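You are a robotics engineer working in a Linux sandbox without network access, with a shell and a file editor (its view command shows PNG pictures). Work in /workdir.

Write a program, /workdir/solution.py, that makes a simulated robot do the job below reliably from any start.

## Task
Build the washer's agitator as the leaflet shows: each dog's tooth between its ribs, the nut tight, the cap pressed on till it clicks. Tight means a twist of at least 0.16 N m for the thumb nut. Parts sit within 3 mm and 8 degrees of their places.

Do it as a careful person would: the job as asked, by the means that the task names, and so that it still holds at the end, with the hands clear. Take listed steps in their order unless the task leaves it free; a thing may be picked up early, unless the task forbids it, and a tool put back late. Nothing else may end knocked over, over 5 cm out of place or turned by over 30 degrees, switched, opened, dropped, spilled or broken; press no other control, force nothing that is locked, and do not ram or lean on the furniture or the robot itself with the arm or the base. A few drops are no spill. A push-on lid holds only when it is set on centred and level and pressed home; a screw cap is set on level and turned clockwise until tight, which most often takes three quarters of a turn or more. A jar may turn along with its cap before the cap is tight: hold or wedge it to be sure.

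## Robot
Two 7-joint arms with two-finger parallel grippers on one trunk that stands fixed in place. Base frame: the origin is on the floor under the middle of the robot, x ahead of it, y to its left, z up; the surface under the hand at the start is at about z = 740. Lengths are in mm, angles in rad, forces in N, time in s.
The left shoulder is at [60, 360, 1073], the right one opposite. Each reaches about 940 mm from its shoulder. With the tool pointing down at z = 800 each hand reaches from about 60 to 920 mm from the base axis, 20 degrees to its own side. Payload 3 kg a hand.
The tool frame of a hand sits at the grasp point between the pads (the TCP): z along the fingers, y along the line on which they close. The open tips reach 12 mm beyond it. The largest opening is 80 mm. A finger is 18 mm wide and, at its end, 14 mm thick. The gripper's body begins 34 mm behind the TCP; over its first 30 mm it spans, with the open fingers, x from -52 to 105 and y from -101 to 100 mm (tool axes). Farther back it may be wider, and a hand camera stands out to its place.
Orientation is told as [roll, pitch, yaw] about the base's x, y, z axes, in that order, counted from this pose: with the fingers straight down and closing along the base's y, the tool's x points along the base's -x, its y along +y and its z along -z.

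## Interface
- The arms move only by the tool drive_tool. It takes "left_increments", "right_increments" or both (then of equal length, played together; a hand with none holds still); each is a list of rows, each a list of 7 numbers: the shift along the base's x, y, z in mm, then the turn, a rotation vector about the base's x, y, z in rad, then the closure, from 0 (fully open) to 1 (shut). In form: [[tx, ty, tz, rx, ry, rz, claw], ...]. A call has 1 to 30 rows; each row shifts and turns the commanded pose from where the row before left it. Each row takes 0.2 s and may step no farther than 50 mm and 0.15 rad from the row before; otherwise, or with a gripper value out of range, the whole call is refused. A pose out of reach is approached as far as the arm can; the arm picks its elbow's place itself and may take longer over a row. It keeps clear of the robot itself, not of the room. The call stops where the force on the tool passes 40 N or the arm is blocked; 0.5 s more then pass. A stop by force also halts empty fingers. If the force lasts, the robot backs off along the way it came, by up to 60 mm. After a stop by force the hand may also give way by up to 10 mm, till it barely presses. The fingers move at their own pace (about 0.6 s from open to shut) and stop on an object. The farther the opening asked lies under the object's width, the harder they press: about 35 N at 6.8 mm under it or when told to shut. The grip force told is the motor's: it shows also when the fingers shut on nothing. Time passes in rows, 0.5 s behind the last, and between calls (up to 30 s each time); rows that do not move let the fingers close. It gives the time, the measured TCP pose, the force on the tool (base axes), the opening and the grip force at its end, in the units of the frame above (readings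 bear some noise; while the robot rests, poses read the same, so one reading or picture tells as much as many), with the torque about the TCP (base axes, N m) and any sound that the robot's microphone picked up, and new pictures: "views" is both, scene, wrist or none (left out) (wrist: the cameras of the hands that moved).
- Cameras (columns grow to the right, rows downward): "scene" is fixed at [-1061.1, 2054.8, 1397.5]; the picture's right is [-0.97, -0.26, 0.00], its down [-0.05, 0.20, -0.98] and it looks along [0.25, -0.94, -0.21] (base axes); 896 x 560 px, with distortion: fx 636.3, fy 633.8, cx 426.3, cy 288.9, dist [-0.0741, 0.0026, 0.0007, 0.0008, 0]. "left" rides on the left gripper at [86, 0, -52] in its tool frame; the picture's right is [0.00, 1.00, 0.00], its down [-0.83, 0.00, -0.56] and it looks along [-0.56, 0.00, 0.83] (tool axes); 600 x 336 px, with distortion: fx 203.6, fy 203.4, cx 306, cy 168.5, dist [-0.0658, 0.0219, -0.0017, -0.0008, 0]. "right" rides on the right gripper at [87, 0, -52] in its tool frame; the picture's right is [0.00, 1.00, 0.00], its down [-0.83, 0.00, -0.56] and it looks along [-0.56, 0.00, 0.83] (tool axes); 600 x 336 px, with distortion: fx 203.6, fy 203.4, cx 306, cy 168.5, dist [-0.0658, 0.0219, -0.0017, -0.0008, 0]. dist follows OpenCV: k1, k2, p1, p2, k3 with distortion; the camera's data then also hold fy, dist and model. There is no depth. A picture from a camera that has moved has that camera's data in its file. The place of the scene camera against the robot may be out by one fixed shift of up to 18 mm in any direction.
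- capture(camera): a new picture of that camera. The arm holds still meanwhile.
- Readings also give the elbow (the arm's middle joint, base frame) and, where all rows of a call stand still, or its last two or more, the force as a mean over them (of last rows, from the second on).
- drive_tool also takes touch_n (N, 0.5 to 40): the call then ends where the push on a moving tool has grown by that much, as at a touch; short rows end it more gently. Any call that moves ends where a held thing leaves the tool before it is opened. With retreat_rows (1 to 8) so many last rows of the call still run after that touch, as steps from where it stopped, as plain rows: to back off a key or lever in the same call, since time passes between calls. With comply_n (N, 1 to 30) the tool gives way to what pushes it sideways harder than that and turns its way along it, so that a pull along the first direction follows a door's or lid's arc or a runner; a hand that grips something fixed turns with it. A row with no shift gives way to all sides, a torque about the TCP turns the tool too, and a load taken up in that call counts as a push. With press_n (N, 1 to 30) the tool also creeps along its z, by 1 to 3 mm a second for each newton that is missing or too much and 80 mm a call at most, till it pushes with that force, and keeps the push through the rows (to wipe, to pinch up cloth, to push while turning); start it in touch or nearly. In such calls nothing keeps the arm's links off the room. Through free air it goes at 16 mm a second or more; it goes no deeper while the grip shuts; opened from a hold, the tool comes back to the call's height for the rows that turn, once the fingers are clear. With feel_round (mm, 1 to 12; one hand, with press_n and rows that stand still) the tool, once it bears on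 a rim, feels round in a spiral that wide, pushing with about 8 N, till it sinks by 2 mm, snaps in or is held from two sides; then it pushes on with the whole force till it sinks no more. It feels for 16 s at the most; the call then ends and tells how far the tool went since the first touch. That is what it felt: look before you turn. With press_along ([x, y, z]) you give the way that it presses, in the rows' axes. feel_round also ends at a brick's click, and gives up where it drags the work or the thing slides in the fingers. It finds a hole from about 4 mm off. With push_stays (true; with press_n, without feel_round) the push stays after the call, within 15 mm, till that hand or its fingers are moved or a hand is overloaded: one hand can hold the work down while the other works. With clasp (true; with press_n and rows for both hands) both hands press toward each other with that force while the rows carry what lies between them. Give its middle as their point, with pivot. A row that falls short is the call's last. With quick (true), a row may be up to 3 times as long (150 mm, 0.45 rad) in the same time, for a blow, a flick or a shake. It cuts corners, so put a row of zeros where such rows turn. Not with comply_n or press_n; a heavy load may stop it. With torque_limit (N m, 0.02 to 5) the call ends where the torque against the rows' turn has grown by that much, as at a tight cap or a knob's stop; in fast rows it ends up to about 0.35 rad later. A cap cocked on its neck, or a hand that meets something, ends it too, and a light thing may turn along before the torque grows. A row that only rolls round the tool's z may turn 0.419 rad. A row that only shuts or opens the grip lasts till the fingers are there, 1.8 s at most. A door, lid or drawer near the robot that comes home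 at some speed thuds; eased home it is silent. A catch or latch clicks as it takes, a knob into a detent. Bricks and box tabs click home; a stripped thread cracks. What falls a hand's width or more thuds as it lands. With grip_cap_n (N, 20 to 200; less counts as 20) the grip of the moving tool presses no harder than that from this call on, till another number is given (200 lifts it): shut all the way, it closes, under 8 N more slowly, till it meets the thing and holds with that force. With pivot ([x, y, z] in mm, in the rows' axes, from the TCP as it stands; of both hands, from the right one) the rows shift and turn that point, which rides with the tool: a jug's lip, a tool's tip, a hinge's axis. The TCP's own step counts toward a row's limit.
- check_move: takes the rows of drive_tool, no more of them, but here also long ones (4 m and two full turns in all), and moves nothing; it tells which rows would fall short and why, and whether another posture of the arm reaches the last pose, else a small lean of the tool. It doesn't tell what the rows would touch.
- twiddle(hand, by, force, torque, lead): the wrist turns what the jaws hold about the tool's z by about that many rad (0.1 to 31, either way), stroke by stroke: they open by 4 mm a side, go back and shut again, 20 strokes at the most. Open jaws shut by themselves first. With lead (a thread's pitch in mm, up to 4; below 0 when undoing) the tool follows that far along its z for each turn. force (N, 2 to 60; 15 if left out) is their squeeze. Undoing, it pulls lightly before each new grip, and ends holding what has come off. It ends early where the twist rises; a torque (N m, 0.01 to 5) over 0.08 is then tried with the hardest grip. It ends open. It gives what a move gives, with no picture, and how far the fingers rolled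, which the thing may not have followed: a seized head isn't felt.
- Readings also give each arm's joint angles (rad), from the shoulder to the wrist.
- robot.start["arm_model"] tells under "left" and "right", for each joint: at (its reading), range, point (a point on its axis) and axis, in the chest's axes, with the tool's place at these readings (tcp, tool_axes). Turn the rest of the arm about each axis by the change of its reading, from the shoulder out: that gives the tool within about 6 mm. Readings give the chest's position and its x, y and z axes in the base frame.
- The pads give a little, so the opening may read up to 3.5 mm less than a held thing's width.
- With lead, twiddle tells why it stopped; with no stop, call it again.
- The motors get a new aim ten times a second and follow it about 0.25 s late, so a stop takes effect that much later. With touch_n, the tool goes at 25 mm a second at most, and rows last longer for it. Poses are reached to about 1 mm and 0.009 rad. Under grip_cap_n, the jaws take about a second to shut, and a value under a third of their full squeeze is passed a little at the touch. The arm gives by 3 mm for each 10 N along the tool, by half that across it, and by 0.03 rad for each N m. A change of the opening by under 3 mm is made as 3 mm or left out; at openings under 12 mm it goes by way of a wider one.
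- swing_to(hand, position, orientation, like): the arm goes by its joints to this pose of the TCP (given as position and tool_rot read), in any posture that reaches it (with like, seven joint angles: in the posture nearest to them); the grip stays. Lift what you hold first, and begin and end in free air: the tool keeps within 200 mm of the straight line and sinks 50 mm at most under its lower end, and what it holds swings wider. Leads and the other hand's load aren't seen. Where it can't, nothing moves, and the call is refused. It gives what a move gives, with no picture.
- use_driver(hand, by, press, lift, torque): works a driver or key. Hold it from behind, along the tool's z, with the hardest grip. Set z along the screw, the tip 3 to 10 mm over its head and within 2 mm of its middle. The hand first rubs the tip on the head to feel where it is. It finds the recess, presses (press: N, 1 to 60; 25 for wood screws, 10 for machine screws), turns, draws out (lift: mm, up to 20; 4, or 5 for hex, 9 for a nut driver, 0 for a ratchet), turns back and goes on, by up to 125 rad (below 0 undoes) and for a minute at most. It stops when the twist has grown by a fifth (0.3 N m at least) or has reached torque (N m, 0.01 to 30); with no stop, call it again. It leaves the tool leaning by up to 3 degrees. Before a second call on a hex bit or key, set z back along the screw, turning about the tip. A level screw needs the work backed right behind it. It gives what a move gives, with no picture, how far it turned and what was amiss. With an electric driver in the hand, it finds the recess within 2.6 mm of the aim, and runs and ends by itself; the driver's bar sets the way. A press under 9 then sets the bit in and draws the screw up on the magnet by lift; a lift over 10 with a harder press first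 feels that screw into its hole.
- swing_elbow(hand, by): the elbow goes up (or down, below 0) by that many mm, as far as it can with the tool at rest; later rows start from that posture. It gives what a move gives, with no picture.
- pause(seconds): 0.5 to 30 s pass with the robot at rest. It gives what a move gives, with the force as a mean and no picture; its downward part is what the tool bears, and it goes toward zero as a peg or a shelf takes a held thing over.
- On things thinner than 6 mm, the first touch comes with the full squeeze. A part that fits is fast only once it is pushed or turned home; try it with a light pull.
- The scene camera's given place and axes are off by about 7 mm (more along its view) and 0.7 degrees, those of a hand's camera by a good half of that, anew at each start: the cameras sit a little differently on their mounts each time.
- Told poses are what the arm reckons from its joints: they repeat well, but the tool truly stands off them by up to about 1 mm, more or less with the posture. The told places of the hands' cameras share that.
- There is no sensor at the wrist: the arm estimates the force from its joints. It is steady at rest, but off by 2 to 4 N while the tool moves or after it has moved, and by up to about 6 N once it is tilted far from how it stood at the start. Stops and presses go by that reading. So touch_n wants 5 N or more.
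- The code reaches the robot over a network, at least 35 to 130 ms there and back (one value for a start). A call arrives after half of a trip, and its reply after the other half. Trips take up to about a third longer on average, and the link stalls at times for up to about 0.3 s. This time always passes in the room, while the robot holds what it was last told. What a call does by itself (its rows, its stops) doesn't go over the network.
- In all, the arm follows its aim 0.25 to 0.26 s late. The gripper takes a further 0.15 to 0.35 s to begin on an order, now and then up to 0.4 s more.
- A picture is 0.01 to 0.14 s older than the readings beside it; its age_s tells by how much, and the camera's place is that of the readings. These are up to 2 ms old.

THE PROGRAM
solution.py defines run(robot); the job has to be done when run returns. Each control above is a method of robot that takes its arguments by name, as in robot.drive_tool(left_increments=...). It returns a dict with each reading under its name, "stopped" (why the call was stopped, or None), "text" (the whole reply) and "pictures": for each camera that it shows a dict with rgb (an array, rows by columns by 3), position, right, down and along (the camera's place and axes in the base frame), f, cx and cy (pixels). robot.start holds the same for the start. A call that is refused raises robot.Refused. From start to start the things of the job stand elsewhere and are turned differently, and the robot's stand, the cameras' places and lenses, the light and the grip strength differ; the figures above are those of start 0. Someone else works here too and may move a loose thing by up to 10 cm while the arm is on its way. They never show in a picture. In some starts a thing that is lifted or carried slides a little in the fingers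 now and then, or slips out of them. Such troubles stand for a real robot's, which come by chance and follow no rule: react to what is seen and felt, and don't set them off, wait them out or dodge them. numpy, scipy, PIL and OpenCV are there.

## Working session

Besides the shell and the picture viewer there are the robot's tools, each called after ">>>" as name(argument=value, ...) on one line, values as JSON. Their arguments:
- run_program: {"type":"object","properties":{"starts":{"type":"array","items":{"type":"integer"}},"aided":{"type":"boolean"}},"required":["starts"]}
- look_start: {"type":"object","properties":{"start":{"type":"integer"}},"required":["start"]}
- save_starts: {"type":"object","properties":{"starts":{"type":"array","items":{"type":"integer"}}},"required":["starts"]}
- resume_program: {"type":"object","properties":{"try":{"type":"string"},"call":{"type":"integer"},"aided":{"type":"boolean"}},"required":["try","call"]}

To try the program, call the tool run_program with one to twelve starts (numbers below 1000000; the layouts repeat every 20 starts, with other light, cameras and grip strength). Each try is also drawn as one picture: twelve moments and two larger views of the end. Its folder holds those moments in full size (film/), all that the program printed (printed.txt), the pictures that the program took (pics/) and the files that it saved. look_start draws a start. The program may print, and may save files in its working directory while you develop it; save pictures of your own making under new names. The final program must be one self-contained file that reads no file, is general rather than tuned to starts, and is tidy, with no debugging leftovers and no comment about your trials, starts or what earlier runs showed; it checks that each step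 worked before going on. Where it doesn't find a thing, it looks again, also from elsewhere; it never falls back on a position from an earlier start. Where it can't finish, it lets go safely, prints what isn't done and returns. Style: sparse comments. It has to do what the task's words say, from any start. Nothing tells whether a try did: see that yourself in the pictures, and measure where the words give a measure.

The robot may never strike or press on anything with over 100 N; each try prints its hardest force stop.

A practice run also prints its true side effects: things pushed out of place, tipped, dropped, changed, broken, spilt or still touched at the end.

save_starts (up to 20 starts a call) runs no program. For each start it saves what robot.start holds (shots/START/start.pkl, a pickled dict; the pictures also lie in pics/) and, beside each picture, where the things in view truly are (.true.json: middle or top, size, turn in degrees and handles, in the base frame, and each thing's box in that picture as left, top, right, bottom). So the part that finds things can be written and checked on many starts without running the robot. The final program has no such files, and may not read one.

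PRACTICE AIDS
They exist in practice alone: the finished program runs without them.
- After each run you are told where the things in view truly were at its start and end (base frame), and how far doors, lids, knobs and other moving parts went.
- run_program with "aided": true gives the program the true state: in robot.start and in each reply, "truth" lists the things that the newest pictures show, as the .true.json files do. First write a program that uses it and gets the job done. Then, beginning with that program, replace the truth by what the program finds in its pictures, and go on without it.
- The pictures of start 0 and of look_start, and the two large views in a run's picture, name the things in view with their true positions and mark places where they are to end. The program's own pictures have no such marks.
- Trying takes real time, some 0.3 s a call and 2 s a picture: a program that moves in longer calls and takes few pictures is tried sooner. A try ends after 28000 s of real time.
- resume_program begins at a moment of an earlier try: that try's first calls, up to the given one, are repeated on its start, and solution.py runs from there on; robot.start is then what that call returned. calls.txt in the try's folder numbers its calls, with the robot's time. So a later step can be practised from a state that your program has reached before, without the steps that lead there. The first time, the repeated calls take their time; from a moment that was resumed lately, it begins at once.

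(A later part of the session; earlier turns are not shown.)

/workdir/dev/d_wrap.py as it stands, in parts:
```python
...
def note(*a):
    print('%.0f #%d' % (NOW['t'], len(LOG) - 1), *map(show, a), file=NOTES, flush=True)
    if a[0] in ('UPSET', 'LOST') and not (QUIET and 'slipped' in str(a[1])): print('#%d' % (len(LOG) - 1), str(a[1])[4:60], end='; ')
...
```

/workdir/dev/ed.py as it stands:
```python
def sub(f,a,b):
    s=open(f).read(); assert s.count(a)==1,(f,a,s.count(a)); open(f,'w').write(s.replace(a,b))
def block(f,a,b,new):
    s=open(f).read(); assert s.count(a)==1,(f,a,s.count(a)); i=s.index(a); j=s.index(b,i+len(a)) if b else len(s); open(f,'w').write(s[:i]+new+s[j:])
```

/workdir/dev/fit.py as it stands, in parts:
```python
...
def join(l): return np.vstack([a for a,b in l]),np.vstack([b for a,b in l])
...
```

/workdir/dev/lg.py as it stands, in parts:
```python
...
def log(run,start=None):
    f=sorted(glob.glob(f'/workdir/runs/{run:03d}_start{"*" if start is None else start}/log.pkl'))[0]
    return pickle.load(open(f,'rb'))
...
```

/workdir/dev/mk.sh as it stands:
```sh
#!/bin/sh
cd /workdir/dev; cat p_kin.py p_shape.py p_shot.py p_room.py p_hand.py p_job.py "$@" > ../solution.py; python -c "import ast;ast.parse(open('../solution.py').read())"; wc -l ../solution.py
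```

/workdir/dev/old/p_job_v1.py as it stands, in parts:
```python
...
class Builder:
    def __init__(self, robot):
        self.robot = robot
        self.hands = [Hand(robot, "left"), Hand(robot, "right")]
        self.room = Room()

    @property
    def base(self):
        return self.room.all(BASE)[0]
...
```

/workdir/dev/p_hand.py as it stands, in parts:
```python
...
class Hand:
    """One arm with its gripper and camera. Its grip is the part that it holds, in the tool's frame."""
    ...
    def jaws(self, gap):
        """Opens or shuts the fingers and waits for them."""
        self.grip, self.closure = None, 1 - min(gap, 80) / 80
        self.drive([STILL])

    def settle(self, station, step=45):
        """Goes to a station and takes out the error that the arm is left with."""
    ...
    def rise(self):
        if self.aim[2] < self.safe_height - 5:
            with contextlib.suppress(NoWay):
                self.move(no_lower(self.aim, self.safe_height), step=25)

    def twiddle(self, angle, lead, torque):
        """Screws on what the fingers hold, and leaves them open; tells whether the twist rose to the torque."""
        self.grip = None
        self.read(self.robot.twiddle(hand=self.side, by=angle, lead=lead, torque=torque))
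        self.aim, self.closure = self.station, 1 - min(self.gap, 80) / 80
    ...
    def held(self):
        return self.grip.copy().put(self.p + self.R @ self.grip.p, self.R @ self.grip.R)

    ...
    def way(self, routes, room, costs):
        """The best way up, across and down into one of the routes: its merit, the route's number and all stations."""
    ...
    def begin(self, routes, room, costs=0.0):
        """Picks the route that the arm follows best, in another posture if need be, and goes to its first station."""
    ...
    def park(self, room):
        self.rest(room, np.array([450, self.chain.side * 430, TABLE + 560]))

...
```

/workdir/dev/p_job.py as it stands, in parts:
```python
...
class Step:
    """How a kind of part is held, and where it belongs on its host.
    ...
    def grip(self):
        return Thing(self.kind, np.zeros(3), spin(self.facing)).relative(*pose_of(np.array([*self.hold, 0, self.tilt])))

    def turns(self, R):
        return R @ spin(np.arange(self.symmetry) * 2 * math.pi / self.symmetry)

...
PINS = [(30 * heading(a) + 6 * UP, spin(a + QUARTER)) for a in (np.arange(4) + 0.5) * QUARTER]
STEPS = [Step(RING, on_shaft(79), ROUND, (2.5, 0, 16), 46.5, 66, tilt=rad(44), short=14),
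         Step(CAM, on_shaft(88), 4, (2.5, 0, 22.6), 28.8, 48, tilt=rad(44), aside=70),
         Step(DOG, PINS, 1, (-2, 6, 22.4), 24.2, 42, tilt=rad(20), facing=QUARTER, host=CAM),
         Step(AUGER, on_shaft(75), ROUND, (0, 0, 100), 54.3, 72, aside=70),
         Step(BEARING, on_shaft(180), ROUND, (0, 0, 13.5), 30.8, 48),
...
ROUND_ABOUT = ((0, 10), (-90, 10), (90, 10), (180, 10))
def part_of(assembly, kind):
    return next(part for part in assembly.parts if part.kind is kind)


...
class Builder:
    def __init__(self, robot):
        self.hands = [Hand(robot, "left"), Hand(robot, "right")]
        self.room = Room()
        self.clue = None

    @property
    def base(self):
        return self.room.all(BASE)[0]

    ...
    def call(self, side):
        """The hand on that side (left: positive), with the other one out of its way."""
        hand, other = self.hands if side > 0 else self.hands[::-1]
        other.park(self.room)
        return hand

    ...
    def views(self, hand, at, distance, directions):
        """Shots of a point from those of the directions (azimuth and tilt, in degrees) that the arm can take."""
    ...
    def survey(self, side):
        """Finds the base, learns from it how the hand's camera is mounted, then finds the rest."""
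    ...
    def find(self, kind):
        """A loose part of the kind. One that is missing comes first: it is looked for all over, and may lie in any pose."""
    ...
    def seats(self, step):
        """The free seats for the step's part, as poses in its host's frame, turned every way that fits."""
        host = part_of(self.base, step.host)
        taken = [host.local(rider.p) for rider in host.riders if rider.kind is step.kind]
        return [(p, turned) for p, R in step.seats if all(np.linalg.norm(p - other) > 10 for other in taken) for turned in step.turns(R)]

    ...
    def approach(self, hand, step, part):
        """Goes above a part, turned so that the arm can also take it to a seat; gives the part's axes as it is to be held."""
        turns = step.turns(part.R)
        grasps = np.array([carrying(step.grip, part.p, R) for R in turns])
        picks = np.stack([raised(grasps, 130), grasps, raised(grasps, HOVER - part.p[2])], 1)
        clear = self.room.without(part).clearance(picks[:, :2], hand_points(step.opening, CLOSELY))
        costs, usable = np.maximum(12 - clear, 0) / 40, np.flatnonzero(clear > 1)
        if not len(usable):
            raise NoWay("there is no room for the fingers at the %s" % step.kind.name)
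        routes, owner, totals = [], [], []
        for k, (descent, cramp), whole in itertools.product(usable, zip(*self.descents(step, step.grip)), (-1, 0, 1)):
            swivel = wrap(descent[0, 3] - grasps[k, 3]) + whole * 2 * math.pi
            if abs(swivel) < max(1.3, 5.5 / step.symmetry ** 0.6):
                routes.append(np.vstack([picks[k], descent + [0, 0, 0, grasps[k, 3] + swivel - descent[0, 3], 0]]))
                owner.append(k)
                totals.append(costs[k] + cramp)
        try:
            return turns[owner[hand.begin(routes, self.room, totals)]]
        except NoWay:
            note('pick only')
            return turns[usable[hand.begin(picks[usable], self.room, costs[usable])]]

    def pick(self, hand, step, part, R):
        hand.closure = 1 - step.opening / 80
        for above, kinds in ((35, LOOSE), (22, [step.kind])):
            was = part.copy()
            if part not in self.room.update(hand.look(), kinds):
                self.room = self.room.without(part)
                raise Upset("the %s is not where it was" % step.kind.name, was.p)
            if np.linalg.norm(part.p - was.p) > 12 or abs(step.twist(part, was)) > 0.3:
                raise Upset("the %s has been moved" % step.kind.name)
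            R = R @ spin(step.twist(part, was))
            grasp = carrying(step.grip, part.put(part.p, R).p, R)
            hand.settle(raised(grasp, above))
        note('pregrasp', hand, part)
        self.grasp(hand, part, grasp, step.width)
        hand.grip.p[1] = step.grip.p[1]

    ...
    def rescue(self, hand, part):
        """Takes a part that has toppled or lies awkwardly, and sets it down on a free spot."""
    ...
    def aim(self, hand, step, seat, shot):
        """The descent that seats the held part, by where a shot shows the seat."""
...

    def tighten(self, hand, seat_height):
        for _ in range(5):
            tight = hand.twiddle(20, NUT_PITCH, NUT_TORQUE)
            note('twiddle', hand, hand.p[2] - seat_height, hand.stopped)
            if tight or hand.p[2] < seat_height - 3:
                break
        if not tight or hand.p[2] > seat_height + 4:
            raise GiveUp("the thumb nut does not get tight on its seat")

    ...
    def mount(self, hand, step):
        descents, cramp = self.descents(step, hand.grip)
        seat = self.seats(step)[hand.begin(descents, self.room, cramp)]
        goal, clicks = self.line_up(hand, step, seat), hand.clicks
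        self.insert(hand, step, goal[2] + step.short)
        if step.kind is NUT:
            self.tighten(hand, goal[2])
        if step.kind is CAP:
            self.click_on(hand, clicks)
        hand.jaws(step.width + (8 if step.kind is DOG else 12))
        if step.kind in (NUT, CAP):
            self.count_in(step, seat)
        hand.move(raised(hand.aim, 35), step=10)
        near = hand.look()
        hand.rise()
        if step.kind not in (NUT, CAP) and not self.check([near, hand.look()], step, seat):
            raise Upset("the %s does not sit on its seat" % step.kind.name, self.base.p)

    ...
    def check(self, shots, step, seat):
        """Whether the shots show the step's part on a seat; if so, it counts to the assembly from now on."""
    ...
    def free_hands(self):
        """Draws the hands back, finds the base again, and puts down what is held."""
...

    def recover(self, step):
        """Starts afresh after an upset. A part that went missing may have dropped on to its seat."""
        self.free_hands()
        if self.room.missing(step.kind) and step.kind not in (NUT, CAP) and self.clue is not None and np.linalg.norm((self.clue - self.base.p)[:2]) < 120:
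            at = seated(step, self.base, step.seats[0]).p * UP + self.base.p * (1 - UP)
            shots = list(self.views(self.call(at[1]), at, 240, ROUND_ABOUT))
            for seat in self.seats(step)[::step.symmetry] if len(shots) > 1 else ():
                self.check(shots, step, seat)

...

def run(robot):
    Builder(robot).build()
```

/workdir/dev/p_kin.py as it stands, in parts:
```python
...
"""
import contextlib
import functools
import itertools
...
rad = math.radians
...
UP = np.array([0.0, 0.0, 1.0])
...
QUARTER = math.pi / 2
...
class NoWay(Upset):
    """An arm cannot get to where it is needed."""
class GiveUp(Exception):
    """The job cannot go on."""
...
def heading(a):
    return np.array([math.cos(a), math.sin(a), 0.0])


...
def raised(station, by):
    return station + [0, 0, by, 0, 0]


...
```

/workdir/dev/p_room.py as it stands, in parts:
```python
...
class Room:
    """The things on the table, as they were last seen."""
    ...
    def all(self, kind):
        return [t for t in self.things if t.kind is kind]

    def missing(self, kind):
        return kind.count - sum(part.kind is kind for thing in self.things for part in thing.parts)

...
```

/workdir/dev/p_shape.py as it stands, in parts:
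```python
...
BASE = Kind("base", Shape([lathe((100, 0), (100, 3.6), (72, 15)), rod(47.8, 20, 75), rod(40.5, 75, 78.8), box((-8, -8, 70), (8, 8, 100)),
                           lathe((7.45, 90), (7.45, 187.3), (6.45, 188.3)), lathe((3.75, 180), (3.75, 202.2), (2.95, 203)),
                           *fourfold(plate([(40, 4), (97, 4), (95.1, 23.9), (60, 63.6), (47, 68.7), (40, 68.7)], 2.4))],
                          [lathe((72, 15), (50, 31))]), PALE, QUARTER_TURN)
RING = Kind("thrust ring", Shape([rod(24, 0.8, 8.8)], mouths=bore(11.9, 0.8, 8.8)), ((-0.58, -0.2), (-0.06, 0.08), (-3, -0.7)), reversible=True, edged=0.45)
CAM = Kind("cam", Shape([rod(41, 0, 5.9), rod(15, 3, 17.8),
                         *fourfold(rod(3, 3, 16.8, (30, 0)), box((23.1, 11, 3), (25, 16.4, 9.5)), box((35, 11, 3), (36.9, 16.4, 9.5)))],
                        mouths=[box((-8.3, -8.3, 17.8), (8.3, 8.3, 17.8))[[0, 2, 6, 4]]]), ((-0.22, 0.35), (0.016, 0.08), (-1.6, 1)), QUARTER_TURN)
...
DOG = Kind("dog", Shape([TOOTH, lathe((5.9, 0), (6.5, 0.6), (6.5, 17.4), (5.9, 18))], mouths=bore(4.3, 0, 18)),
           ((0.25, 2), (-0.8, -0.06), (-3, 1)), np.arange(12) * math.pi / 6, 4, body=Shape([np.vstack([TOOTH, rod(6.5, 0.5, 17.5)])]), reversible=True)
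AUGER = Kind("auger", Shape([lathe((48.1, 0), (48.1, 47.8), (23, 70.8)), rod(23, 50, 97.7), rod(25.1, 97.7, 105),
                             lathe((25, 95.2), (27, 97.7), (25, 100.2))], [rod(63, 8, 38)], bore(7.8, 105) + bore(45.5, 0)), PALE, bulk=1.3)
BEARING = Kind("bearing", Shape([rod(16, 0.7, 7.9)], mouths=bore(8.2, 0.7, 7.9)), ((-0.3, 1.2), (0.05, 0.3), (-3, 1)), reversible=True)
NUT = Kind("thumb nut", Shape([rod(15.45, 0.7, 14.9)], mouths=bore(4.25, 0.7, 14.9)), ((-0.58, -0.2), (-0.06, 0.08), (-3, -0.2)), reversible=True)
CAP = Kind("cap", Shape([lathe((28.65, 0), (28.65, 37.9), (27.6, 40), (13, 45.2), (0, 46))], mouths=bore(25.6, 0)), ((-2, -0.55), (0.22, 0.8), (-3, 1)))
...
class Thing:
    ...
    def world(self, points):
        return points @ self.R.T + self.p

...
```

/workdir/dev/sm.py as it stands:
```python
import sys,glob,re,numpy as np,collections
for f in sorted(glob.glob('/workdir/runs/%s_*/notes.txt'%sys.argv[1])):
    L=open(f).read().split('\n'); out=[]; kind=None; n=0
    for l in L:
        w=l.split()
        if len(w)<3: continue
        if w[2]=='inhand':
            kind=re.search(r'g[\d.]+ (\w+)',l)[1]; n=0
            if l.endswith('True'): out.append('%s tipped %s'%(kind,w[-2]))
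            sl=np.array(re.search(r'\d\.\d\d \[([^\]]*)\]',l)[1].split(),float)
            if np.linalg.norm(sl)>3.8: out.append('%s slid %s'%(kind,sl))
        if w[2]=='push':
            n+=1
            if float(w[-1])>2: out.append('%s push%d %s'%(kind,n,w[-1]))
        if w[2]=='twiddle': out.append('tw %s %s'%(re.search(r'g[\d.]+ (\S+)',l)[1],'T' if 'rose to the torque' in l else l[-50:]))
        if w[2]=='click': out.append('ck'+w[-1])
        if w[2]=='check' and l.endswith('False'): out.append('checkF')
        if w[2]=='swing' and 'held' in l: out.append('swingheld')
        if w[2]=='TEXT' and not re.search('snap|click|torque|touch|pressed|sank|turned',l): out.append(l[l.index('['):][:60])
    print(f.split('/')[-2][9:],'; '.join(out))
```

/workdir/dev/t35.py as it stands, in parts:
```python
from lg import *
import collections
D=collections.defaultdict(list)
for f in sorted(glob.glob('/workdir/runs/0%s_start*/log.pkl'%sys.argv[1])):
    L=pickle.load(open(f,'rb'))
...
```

```bash
cd /workdir/dev; export OMP_NUM_THREADS=1 OPENBLAS_NUM_THREADS=1; cat > t37.py <<'E'
from lg import *
L=log(27,4); last=None
for i,l in enumerate(L):
    d=[(t['centre'],t['yaw'],t['tilt']) for t in l['truth'] if t['name'].endswith('dog') and np.linalg.norm(np.array(t['centre'])-[561,-36,845])<12]
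    if d and d!=last: print(i,round(l['t']),d); last=d
E
python t37.py; grep -n "DROP\|check" ../runs/027_start4/notes.txt | cut -c1-190 | sed -n 1,40p
```

```text
69 556 [([561.0, -37.0, 843.0], 132.0, 0)]
104 846 [([561.0, -37.0, 843.0], 133.0, 0)]
109 879 [([561.0, -36.0, 846.0], 143.0, 7)]
5:126 #16 DROP thrust ring [586.1, -53.4, 921.3]
7:159 #21 check ring err[ 0.6 -0.7 -0.8  0. ] base err[-0.3  0.   0.3  0.3] [-0.1  0.3 -1.1] 0.00 1.97 0.69 [True, True, True, False] True
9:182 #23 DROP cam [510.9, -51.3, 984.8]
12:225 #28 check cam err[  92.8 -103.7   89.9    8.6] base err[-0.3  0.2  0.4  0.3] [0.1 0.2 1.5] 0.31 0.66 0.25 [False, False, False, False] False
20:337 #40 check cam err[-0.5 -0.2  1.7 -0. ] base err[-0.9  0.   0.9  0.4] [-0.2 -0.4  0.9] -0.38 0.58 0.70 [True, True] True
29:437 #53 DROP dog [568.4, -77.5, 871.4]
31:468 #58 check dog err[ 44.5  40.4  -0.6 173.3] cam err[ 0.1  0.2  0.2 -0.1] [ 0.4 -0.4 -0.8] -5.58 1.98 0.30 [False, False, False, False] False
32:468 #58 check dog err[  1.9  42.2  -0.4 -93.5] cam err[ 0.   0.2  0.1 -0.1] [ 0.1 -0.2 -0.5] -2.41 0.85 0.30 [False, False, False, False] False
33:468 #58 check dog err[-0.3 -0.3  0.2 -0.4] cam err[ 0.   0.1  0.1 -0.1] [-0.  -0.1  0.1] 0.73 0.51 0.70 [True, True, True, True] True
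34:468 #58 check dog err[42.1 -2.5 -1.7 86.9] cam err[ 0.   0.1  0.1 -0.1] [ 0.   0.1 -1.8] -2.03 0.42 0.38 [False, False, False, False] False
40:515 #64 check dog err[-1.2 -1.3  1.4 -0.8] cam err[-0.7 -0.8  1.2 -0.2] [-0.1 -0.1  0.2] -0.64 0.39 0.76 [None, True] True
46:558 #70 check dog err[-0.2 -0.5  1.8  0.9] cam err[-0.1 -1.1  1.7  0.1] [-0.1 -0.   0.1] 1.85 0.23 0.77 [None, True] True
50:578 #72 DROP dog [459.7, 245.6, 984.3]
74:848 #105 check dog err[-0.4 -0.   1.3  1.2] cam err[ 0.2 -0.3  1.4  0.3] [-0.6 -0.1 -0.1] -0.14 0.70 0.74 [True, True] True
78:871 #108 DROP auger [585.1, -55.9, 1061.0]
80:934 #115 check auger TILT12 mid[  6.2  -3.  -29.8] base err[-0.1  0.1  0.1  0.3] [-0.7 -1.4 -1.3] 0.00 1.22 0.30 [False, False, False, False] False
108:1509 #173 check auger err[ 0.3 -0.6  0.6  0. ] base err[ 0.2 -0.2  0.4  0.5] [-0.3 -0.4  0.2] 0.00 0.27 0.69 [True, True] True
110:1528 #175 DROP bearing [585.7, -55.0, 975.0]
112:1558 #180 check bearing err[-0.2 -0.2 -0.4  0. ] base err[-0.3  0.2 -0.1  0.4] [-0.1 -0.8 -0.4] 0.00 0.44 0.87 [True, True, True, True] True
114:1574 #182 DROP thumb nut [585.0, -55.0, 977.0]
```

```bash
cd /workdir/dev; export OMP_NUM_THREADS=1 OPENBLAS_NUM_THREADS=1; cp p_*.py old3/; python - <<'E'
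from ed import *
block('p_job.py','''    def tighten(''','''        for _ in range(5):''','''    def tighten(self, hand, step, seat_height):
        """Screws the nut down from the stud's tip; if it has slid in the fingers, they take it anew."""
        square = np.r_[hand.held().p + step.hold, hand.aim[3], 0]
        if np.linalg.norm((square[:3] - hand.p) * [1, 1, 0.5]) > 2.5 or abs(hand.aim[4]) > rad(2):
            note('recentre', square[:3] - hand.p, math.degrees(hand.aim[4]))
            seat_height += square[2] - hand.p[2]
            hand.jaws(step.opening)
            hand.settle(square)
''')
sub('p_job.py','self.tighten(hand, goal[2])','self.tighten(hand, step, goal[2])')
block('p_job.py','''    def recover(self, step):''','''

def run(robot):''','''    def review(self, step):
        """Looks at the assembly from all round, and counts in just those of the step's parts that sit on their seats."""
        host = part_of(self.base, step.host)
        at = host.world(step.seats[0][0] * UP)
        shots = list(self.views(self.call(at[1]), at, 240, ROUND_ABOUT))
        if len(shots) > 1:
            host.riders = [rider for rider in host.riders if rider.kind is not step.kind]
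            for seat in self.seats(step)[::step.symmetry]:
                self.check(shots, step, seat)

    def recover(self, step):
        """Starts afresh after an upset. A part lost over the assembly may have dropped on to its seat, or jolted the dogs."""
        self.free_hands()
        if self.room.missing(step.kind) and self.clue is not None and np.linalg.norm((self.clue - self.base.p)[:2]) < 120:
            self.jolted = step.kind is AUGER
            if step.kind not in (NUT, CAP):
                self.review(step)

    def advance(self, step, side):
        """Mounts a part, or makes it ready to be picked up."""
        part = self.find(step.kind)
        if part in self.room.things and self.jolted and step.kind is AUGER:
            self.jolted = False
            return self.review(DOGS)
        hand = self.call(side * part.p[1])
        R = self.approach(hand, step, part) if part in self.room.things else None
        if R is None:
            return self.rescue(hand, part)
        self.pick(hand, step, part, R)
        self.mount(hand, step)
        self.clue = None

    def undone(self):
        fitted = [part.kind for base in self.room.all(BASE) for part in base.parts]
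        return [step for step in STEPS if fitted.count(step.kind) < len(step.seats)]

    def assemble(self):
        attempts, trouble, side = collections.Counter(), None, 1
        while self.undone():
            step = self.undone()[0]
            attempts[step] += 1
            if attempts[step] > 16 + 4 * len(step.seats):
                raise GiveUp(trouble or "the %s does not stay upright" % step.kind.name)
            try:
                if trouble:
                    self.recover(step)
                else:
                    self.advance(step, side)
                    side = 1
                trouble = None
            except Upset as upset:
                note('UPSET', upset)
                trouble, self.clue = upset, self.clue if upset.clue is None else upset.clue
                side = -side if isinstance(upset, NoWay) else 1

    def build(self):
        try:
            for side in (1, -1):
                self.survey(side)
            note('surveyed', self)
            self.assemble()
        except (GiveUp, Upset, self.robot.Refused) as reason:
            print("Stopped: %s. Not done: %s." % (reason, ", ".join(step.kind.name for step in self.undone())))
        for _ in range(3):
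            try:
                if self.undone():
                    self.free_hands()
                for hand in self.hands:
                    hand.park(self.room)
                return
            except (Upset, self.robot.Refused) as reason:
                print("On clearing the hands: %s." % reason)
''')
sub('p_job.py','''        self.hands = [Hand(robot, "left"), Hand(robot, "right")]
        self.room = Room()
        self.clue = None
''','''        self.robot = robot
        self.hands = [Hand(robot, "left"), Hand(robot, "right")]
        self.room = Room()
        self.clue = None
        self.jolted = False
''')
sub('p_job.py','''         Step(DOG, PINS, 1, (-2, 6, 22.4), 24.2, 42, tilt=rad(20), facing=QUARTER, host=CAM),
''','''         DOGS,
''')
sub('p_job.py','''STEPS = [Step(RING''','''DOGS = Step(DOG, PINS, 1, (-2, 6, 22.4), 24.2, 42, tilt=rad(20), facing=QUARTER, host=CAM)
STEPS = [Step(RING''')
sub('p_kin.py','import contextlib\n','import collections\nimport contextlib\n')
sub('p_job.py','''gives the part's axes as it is to be held."""''','''gives the part's axes as it is to be held,
        or None where it cannot be taken in the usual way."""''')
sub('p_job.py','''        if not len(usable):
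            raise NoWay("there is no room for the fingers at the %s" % step.kind.name)
''','')
block('p_job.py','''        try:
            return turns[owner[hand.begin(routes''','''    def pick(''','''        with contextlib.suppress(NoWay):
            return turns[owner[hand.begin(routes, self.room, totals)]]
        note('pick only')
        with contextlib.suppress(NoWay):
            return turns[usable[hand.begin(picks[usable], self.room, costs[usable])]]

''')
E
cat > d_slide.py <<'E'

_grasp = Builder.grasp
def grasp(self, hand, part, station, width):
    if part.kind in (NUT, CAP, BEARING, AUGER) and part in self.room.things:
        rng = np.random.default_rng(int(abs(hand.p[0] * 10)))
        station = station + np.r_[rng.uniform(2, 4) * rng.choice([-1, 1]) * heading(station[3]), 0, rad(rng.uniform(4, 8)) * rng.choice([-1, 1])]
        hand.settle(raised(station, 22)); _grasp(self, hand, part, station, width)
        step = next(s for s in STEPS if s.kind is part.kind); note('SLIDE', hand.grip.p - step.grip.p, math.degrees(station[4])); hand.grip = step.grip
    else: _grasp(self, hand, part, station, width)
Builder.grasp = grasp
E
./mk.sh d_wrap.py d_slide.py
```

```text
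1514 ../solution.py
```

>>> run_program(starts=[6,7,9,10], aided=true)

```text
start 6: the program ran to its end; ended at 633 s after 315 calls; force stops 0; side effects: none; picture: runs/032_start6/film.png
truly, at the start (base frame, mm): agitator base middle [602.0, 46.0, 841.0], turned 97.0 degrees; thrust ring middle [628.0, 304.0, 748.0], turned -90.0 degrees; ratchet cam middle [618.0, 409.0, 753.0], turned -90.0 degrees; ratchet dog middle [454.0, 396.0, 753.0], turned -80.0 degrees; ratchet dog middle [454.0, 318.0, 753.0], turned -105.0 degrees; ratchet dog middle [524.0, 394.0, 753.0], turned -98.0 degrees; ratchet dog middle [524.0, 322.0, 753.0], turned -70.0 degrees; spiral auger middle [637.0, -222.0, 796.0], turned -91.0 degrees; bronze bearing middle [504.0, -144.0, 748.0], turned -91.0 degrees; thumb nut middle [477.0, -210.0, 751.0], turned -91.0 degrees; agitator cap middle [505.0, -287.0, 767.0], turned -91.0 degrees; blue auger tray middle [577.0, -221.0, 746.0], turned -91.0 degrees; blue ratchet tray middle [543.0, 365.0, 746.0], turned -90.0 degrees
truly, at the end (base frame, mm): agitator base middle [602.0, 46.0, 841.0], turned 96.0 degrees; ratchet cam middle [602.0, 47.0, 837.0], turned -174.0 degrees; ratchet dog middle [629.0, 33.0, 843.0], turned -38.0 degrees; ratchet dog middle [588.0, 20.0, 843.0], turned -129.0 degrees; ratchet dog middle [576.0, 61.0, 843.0], turned 141.0 degrees; ratchet dog middle [617.0, 74.0, 843.0], turned 52.0 degrees; spiral auger middle [602.0, 46.0, 868.0], turned -85.0 degrees; bronze bearing middle [602.0, 46.0, 924.0], turned -85.0 degrees; thumb nut middle [602.0, 46.0, 936.0], turned -79.0 degrees; agitator cap middle [602.0, 46.0, 935.0], turned -85.0 degrees
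cpu 62

start 7: the program ran to its end; ended at 625 s after 319 calls; force stops 0; side effects: none; picture: runs/032_start7/film.png
truly, at the start (base frame, mm): agitator base middle [435.0, 4.0, 841.0], turned 96.0 degrees; thrust ring middle [525.0, 250.0, 748.0], turned -97.0 degrees; ratchet cam middle [527.0, 355.0, 753.0], turned -97.0 degrees; ratchet dog middle [362.0, 360.0, 753.0], turned -87.0 degrees; ratchet dog middle [353.0, 283.0, 753.0], turned -112.0 degrees; ratchet dog middle [431.0, 350.0, 753.0], turned -105.0 degrees; ratchet dog middle [423.0, 278.0, 753.0], turned -77.0 degrees; spiral auger middle [520.0, -274.0, 796.0], turned -83.0 degrees; bronze bearing middle [377.0, -216.0, 748.0], turned -83.0 degrees; thumb nut middle [360.0, -285.0, 751.0], turned -83.0 degrees; agitator cap middle [399.0, -357.0, 767.0], turned -83.0 degrees; blue ratchet tray middle [447.0, 319.0, 746.0], turned -97.0 degrees; blue auger tray middle [461.0, -281.0, 746.0], turned -83.0 degrees; agitator leaflet middle [786.0, -88.0, 873.0], turned -89.0 degrees
truly, at the end (base frame, mm): agitator base middle [435.0, 4.0, 841.0], turned 96.0 degrees; ratchet cam middle [435.0, 4.0, 837.0], turned -83.0 degrees; ratchet dog middle [422.0, -23.0, 843.0], turned -128.0 degrees; ratchet dog middle [408.0, 18.0, 843.0], turned 142.0 degrees; ratchet dog middle [462.0, -9.0, 843.0], turned -35.0 degrees; ratchet dog middle [449.0, 31.0, 843.0], turned 51.0 degrees; spiral auger middle [435.0, 4.0, 868.0], turned -78.0 degrees; agitator cap middle [435.0, 4.0, 935.0], turned -78.0 degrees
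cpu 58

start 9: the program ran to its end; ended at 724 s after 368 calls; force stops 0; side effects: none; picture: runs/032_start9/film.png
truly, at the start (base frame, mm): agitator base middle [470.0, -101.0, 841.0], turned -14.0 degrees; thrust ring middle [635.0, 174.0, 748.0], turned -87.0 degrees; ratchet cam middle [620.0, 278.0, 753.0], turned -87.0 degrees; ratchet dog middle [456.0, 256.0, 753.0], turned -77.0 degrees; ratchet dog middle [460.0, 178.0, 753.0], turned -102.0 degrees; ratchet dog middle [526.0, 257.0, 753.0], turned -95.0 degrees; ratchet dog middle [530.0, 185.0, 753.0], turned -67.0 degrees; spiral auger middle [633.0, -399.0, 796.0], turned -93.0 degrees; bronze bearing middle [502.0, -317.0, 748.0], turned -93.0 degrees; thumb nut middle [474.0, -383.0, 751.0], turned -93.0 degrees; agitator cap middle [500.0, -461.0, 767.0], turned -93.0 degrees; blue auger tray middle [573.0, -396.0, 746.0], turned -93.0 degrees; blue ratchet tray middle [547.0, 229.0, 746.0], turned -87.0 degrees
truly, at the end (base frame, mm): agitator base middle [470.0, -100.0, 841.0], turned -14.0 degrees; ratchet cam middle [470.0, -100.0, 837.0], turned -12.0 degrees; ratchet dog middle [491.0, -79.0, 843.0], turned 34.0 degrees; ratchet dog middle [491.0, -122.0, 843.0], turned -58.0 degrees; ratchet dog middle [448.0, -79.0, 843.0], turned 124.0 degrees; ratchet dog middle [448.0, -122.0, 843.0], turned -148.0 degrees; spiral auger middle [470.0, -101.0, 868.0], turned -106.0 degrees; bronze bearing middle [470.0, -100.0, 924.0], turned -108.0 degrees; agitator cap middle [470.0, -101.0, 935.0], turned -107.0 degrees
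#31 grip on the dog is not right; cpu 69

start 10: the program ran to its end; ended at 706 s after 353 calls; force stops 0; side effects: none; picture: runs/032_start10/film.png
truly, at the start (base frame, mm): agitator base middle [407.0, -18.0, 841.0], turned -106.0 degrees; thrust ring middle [559.0, 250.0, 748.0], turned -92.0 degrees; ratchet cam middle [552.0, 355.0, 753.0], turned -92.0 degrees; ratchet dog middle [387.0, 346.0, 753.0], turned -82.0 degrees; ratchet dog middle [385.0, 268.0, 753.0], turned -107.0 degrees; ratchet dog middle [457.0, 342.0, 753.0], turned -100.0 degrees; ratchet dog middle [455.0, 270.0, 753.0], turned -72.0 degrees; spiral auger middle [518.0, -303.0, 796.0], turned -91.0 degrees; thumb nut middle [358.0, -293.0, 751.0], turned -91.0 degrees; agitator cap middle [387.0, -369.0, 767.0], turned -91.0 degrees; blue ratchet tray middle [476.0, 312.0, 746.0], turned -92.0 degrees; agitator leaflet middle [787.0, -77.0, 873.0], turned -98.0 degrees; blue auger tray middle [458.0, -302.0, 746.0], turned -91.0 degrees
truly, at the end (base frame, mm): agitator base middle [407.0, -18.0, 841.0], turned -106.0 degrees; ratchet cam middle [406.0, -18.0, 837.0], turned -105.0 degrees; ratchet dog middle [427.0, -41.0, 843.0], turned -58.0 degrees; ratchet dog middle [429.0, 2.0, 843.0], turned 31.0 degrees; ratchet dog middle [383.0, -39.0, 843.0], turned -151.0 degrees; ratchet dog middle [386.0, 4.0, 843.0], turned 120.0 degrees; spiral auger middle [406.0, -18.0, 868.0], turned -77.0 degrees; bronze bearing middle [406.0, -18.0, 924.0], turned -77.0 degrees; agitator cap middle [406.0, -18.0, 935.0], turned -77.0 degrees
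#37 dog is not where it was; cpu 70
```

```bash
cd /workdir/dev; ls; cat mk.sh; wc -l p_*.py d_*.py; grep "SLIDE\|recentre" ../runs/032_*/notes.txt; python sm.py 032
```

```text
W.pkl
am.py
ba.py
ba_old
cs.py
d_collect.py
d_drop.py
d_slide.py
d_wrap.py
dims.py
dry.py
ds.py
dv.py
e1.py
e2.py
e3.py
e4.py
ed.py
fit.py
lg.py
lib1.py
lib2.py
mk.sh
mx.sh
old
old2
old3
p_dims.py
p_hand.py
p_job.py
p_kin.py
p_room.py
p_shape.py
p_shot.py
par.json
sm.py
st.py
st2.py
t1.py
t10.py
t11.py
t12.py
t13.py
t14.py
t15.py
t16.py
t17.py
t18.py
t19.py
t2.py
t20.py
t21.py
t22.py
t23.py
t24.py
t25.py
t26.py
t27.py
t28.py
t29.py
t3.py
t30.py
t31.py
t32.py
t33.py
t34.py
t35.py
t36.py
t37.py
t4.py
t5.py
t6.py
t7.py
t8.py
t9.py
t_kin.py
vz.py
x1.py
x_cam.pkl
x_drop.py
x_head.py
#!/bin/sh
cd /workdir/dev; cat p_kin.py p_shape.py p_shot.py p_room.py p_hand.py p_job.py "$@" > ../solution.py; python -c "import ast;ast.parse(open('../solution.py').read())"; wc -l ../solution.py
   13 p_dims.py
  215 p_hand.py
  538 p_job.py
  164 p_kin.py
  165 p_room.py
  180 p_shape.py
  184 p_shot.py
   56 d_collect.py
   29 d_drop.py
   10 d_slide.py
   58 d_wrap.py
 1612 total
../runs/032_start10/notes.txt:408 #59 SLIDE [15.9 -0.4 -1.7] -7.68
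../runs/032_start10/notes.txt:449 #64 SLIDE [-5.1 -0.7 -0.7] 7.24
../runs/032_start10/notes.txt:482 #69 SLIDE [ 3.1 -0.   0.6] 4.11
../runs/032_start10/notes.txt:492 #70 recentre [-3.9  0.8  0.1] 5.01
../runs/032_start10/notes.txt:680 #73 SLIDE [ 7.5  0.1 -0.5] -6.41
../runs/032_start6/notes.txt:334 #49 SLIDE [-7.6 -0.7 -0.1] 6.20
../runs/032_start6/notes.txt:372 #54 SLIDE [-3.5 -0.3 -0.7] 4.37
../runs/032_start6/notes.txt:406 #59 SLIDE [ 4.6 -0.2 -0.2] -6.78
../runs/032_start6/notes.txt:417 #60 recentre [ 3.  -1.1  1.4] -5.99
../runs/032_start6/notes.txt:610 #63 SLIDE [0.7 0.3 0.3] -5.54
../runs/032_start7/notes.txt:332 #49 SLIDE [-10.4   0.5  -0.8] 4.44
../runs/032_start7/notes.txt:373 #54 SLIDE [ 3.   0.3 -0.4] -5.07
../runs/032_start7/notes.txt:413 #59 SLIDE [ 4.5 -0.2 -0.5] -5.21
../runs/032_start7/notes.txt:422 #60 recentre [ 3.4 -1.8  1.9] -4.87
../runs/032_start7/notes.txt:604 #63 SLIDE [ 0.5 -0.   0.2] -7.82
../runs/032_start9/notes.txt:425 #59 SLIDE [-3.  -0.2  0.5] 4.18
../runs/032_start9/notes.txt:465 #64 SLIDE [-1.1  0.2  0.2] -7.38
../runs/032_start9/notes.txt:505 #69 SLIDE [-4.3  0.1 -0.5] 7.52
../runs/032_start9/notes.txt:514 #70 recentre [ 2.8 -0.4  0.5] 8.12
../runs/032_start9/notes.txt:703 #73 SLIDE [ 0.9 -0.2 -0. ] -7.57
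10 dog tipped 3.67; auger tipped 6.90; bearing tipped -7.63; nut tipped -4.50; nut slid [-4.7 -0.2  0.6]; tw 3.81 twiddle r[406.8 -18.4 947.8] az-46 g47.4 3.81 None; tw 0.51 twiddle r[406.8 -18.3 944.5] az-46 g47.4 0.51 None; tw -0.59 T; cap slid [-4.4  0.   0.4]; cap push1 8.09; cap push2 7.89; ck1
6 auger tipped -5.68; auger push1 8.97; bearing tipped -4.89; nut tipped 5.68; tw 5.10 twiddle r[602.7  45.8 949.1] az286 g47.5 5.10 None; tw 1.50 twiddle r[602.8  45.5 945.5] az295 g47.5 1.50 None; tw 1.10 T; cap tipped 3.36; cap push1 2.51
7 dog slid [0.2 1.3 3.7]; dog push1 11.37; dog push2 11.37; auger tipped -4.62; auger push1 10.00; bearing tipped 6.39; bearing push1 6.35; bearing push2 5.75; nut tipped 4.65; tw 6.01 twiddle r[434.8   4.3 950. ] az315 g45.6 6.01 None; tw 2.21 twiddle r[434.5   4.6 946.2] az315 g45.6 2.21 None; tw 1.71 T; cap tipped 5.90
9 auger tipped -4.03; bearing tipped 8.96; bearing slid [ 3.7  0.6 -2.7]; bearing push1 6.75; bearing push2 5.55; nut tipped -7.85; tw 3.50 ddle r[ 469.9 -100.8  947.5] az-64 g47.3 3.50 None; tw -0.10 dle r[ 469.9 -100.9  943.9] az-64 g47.6 -0.10 None; tw -1.40 T; cap tipped 5.75
```

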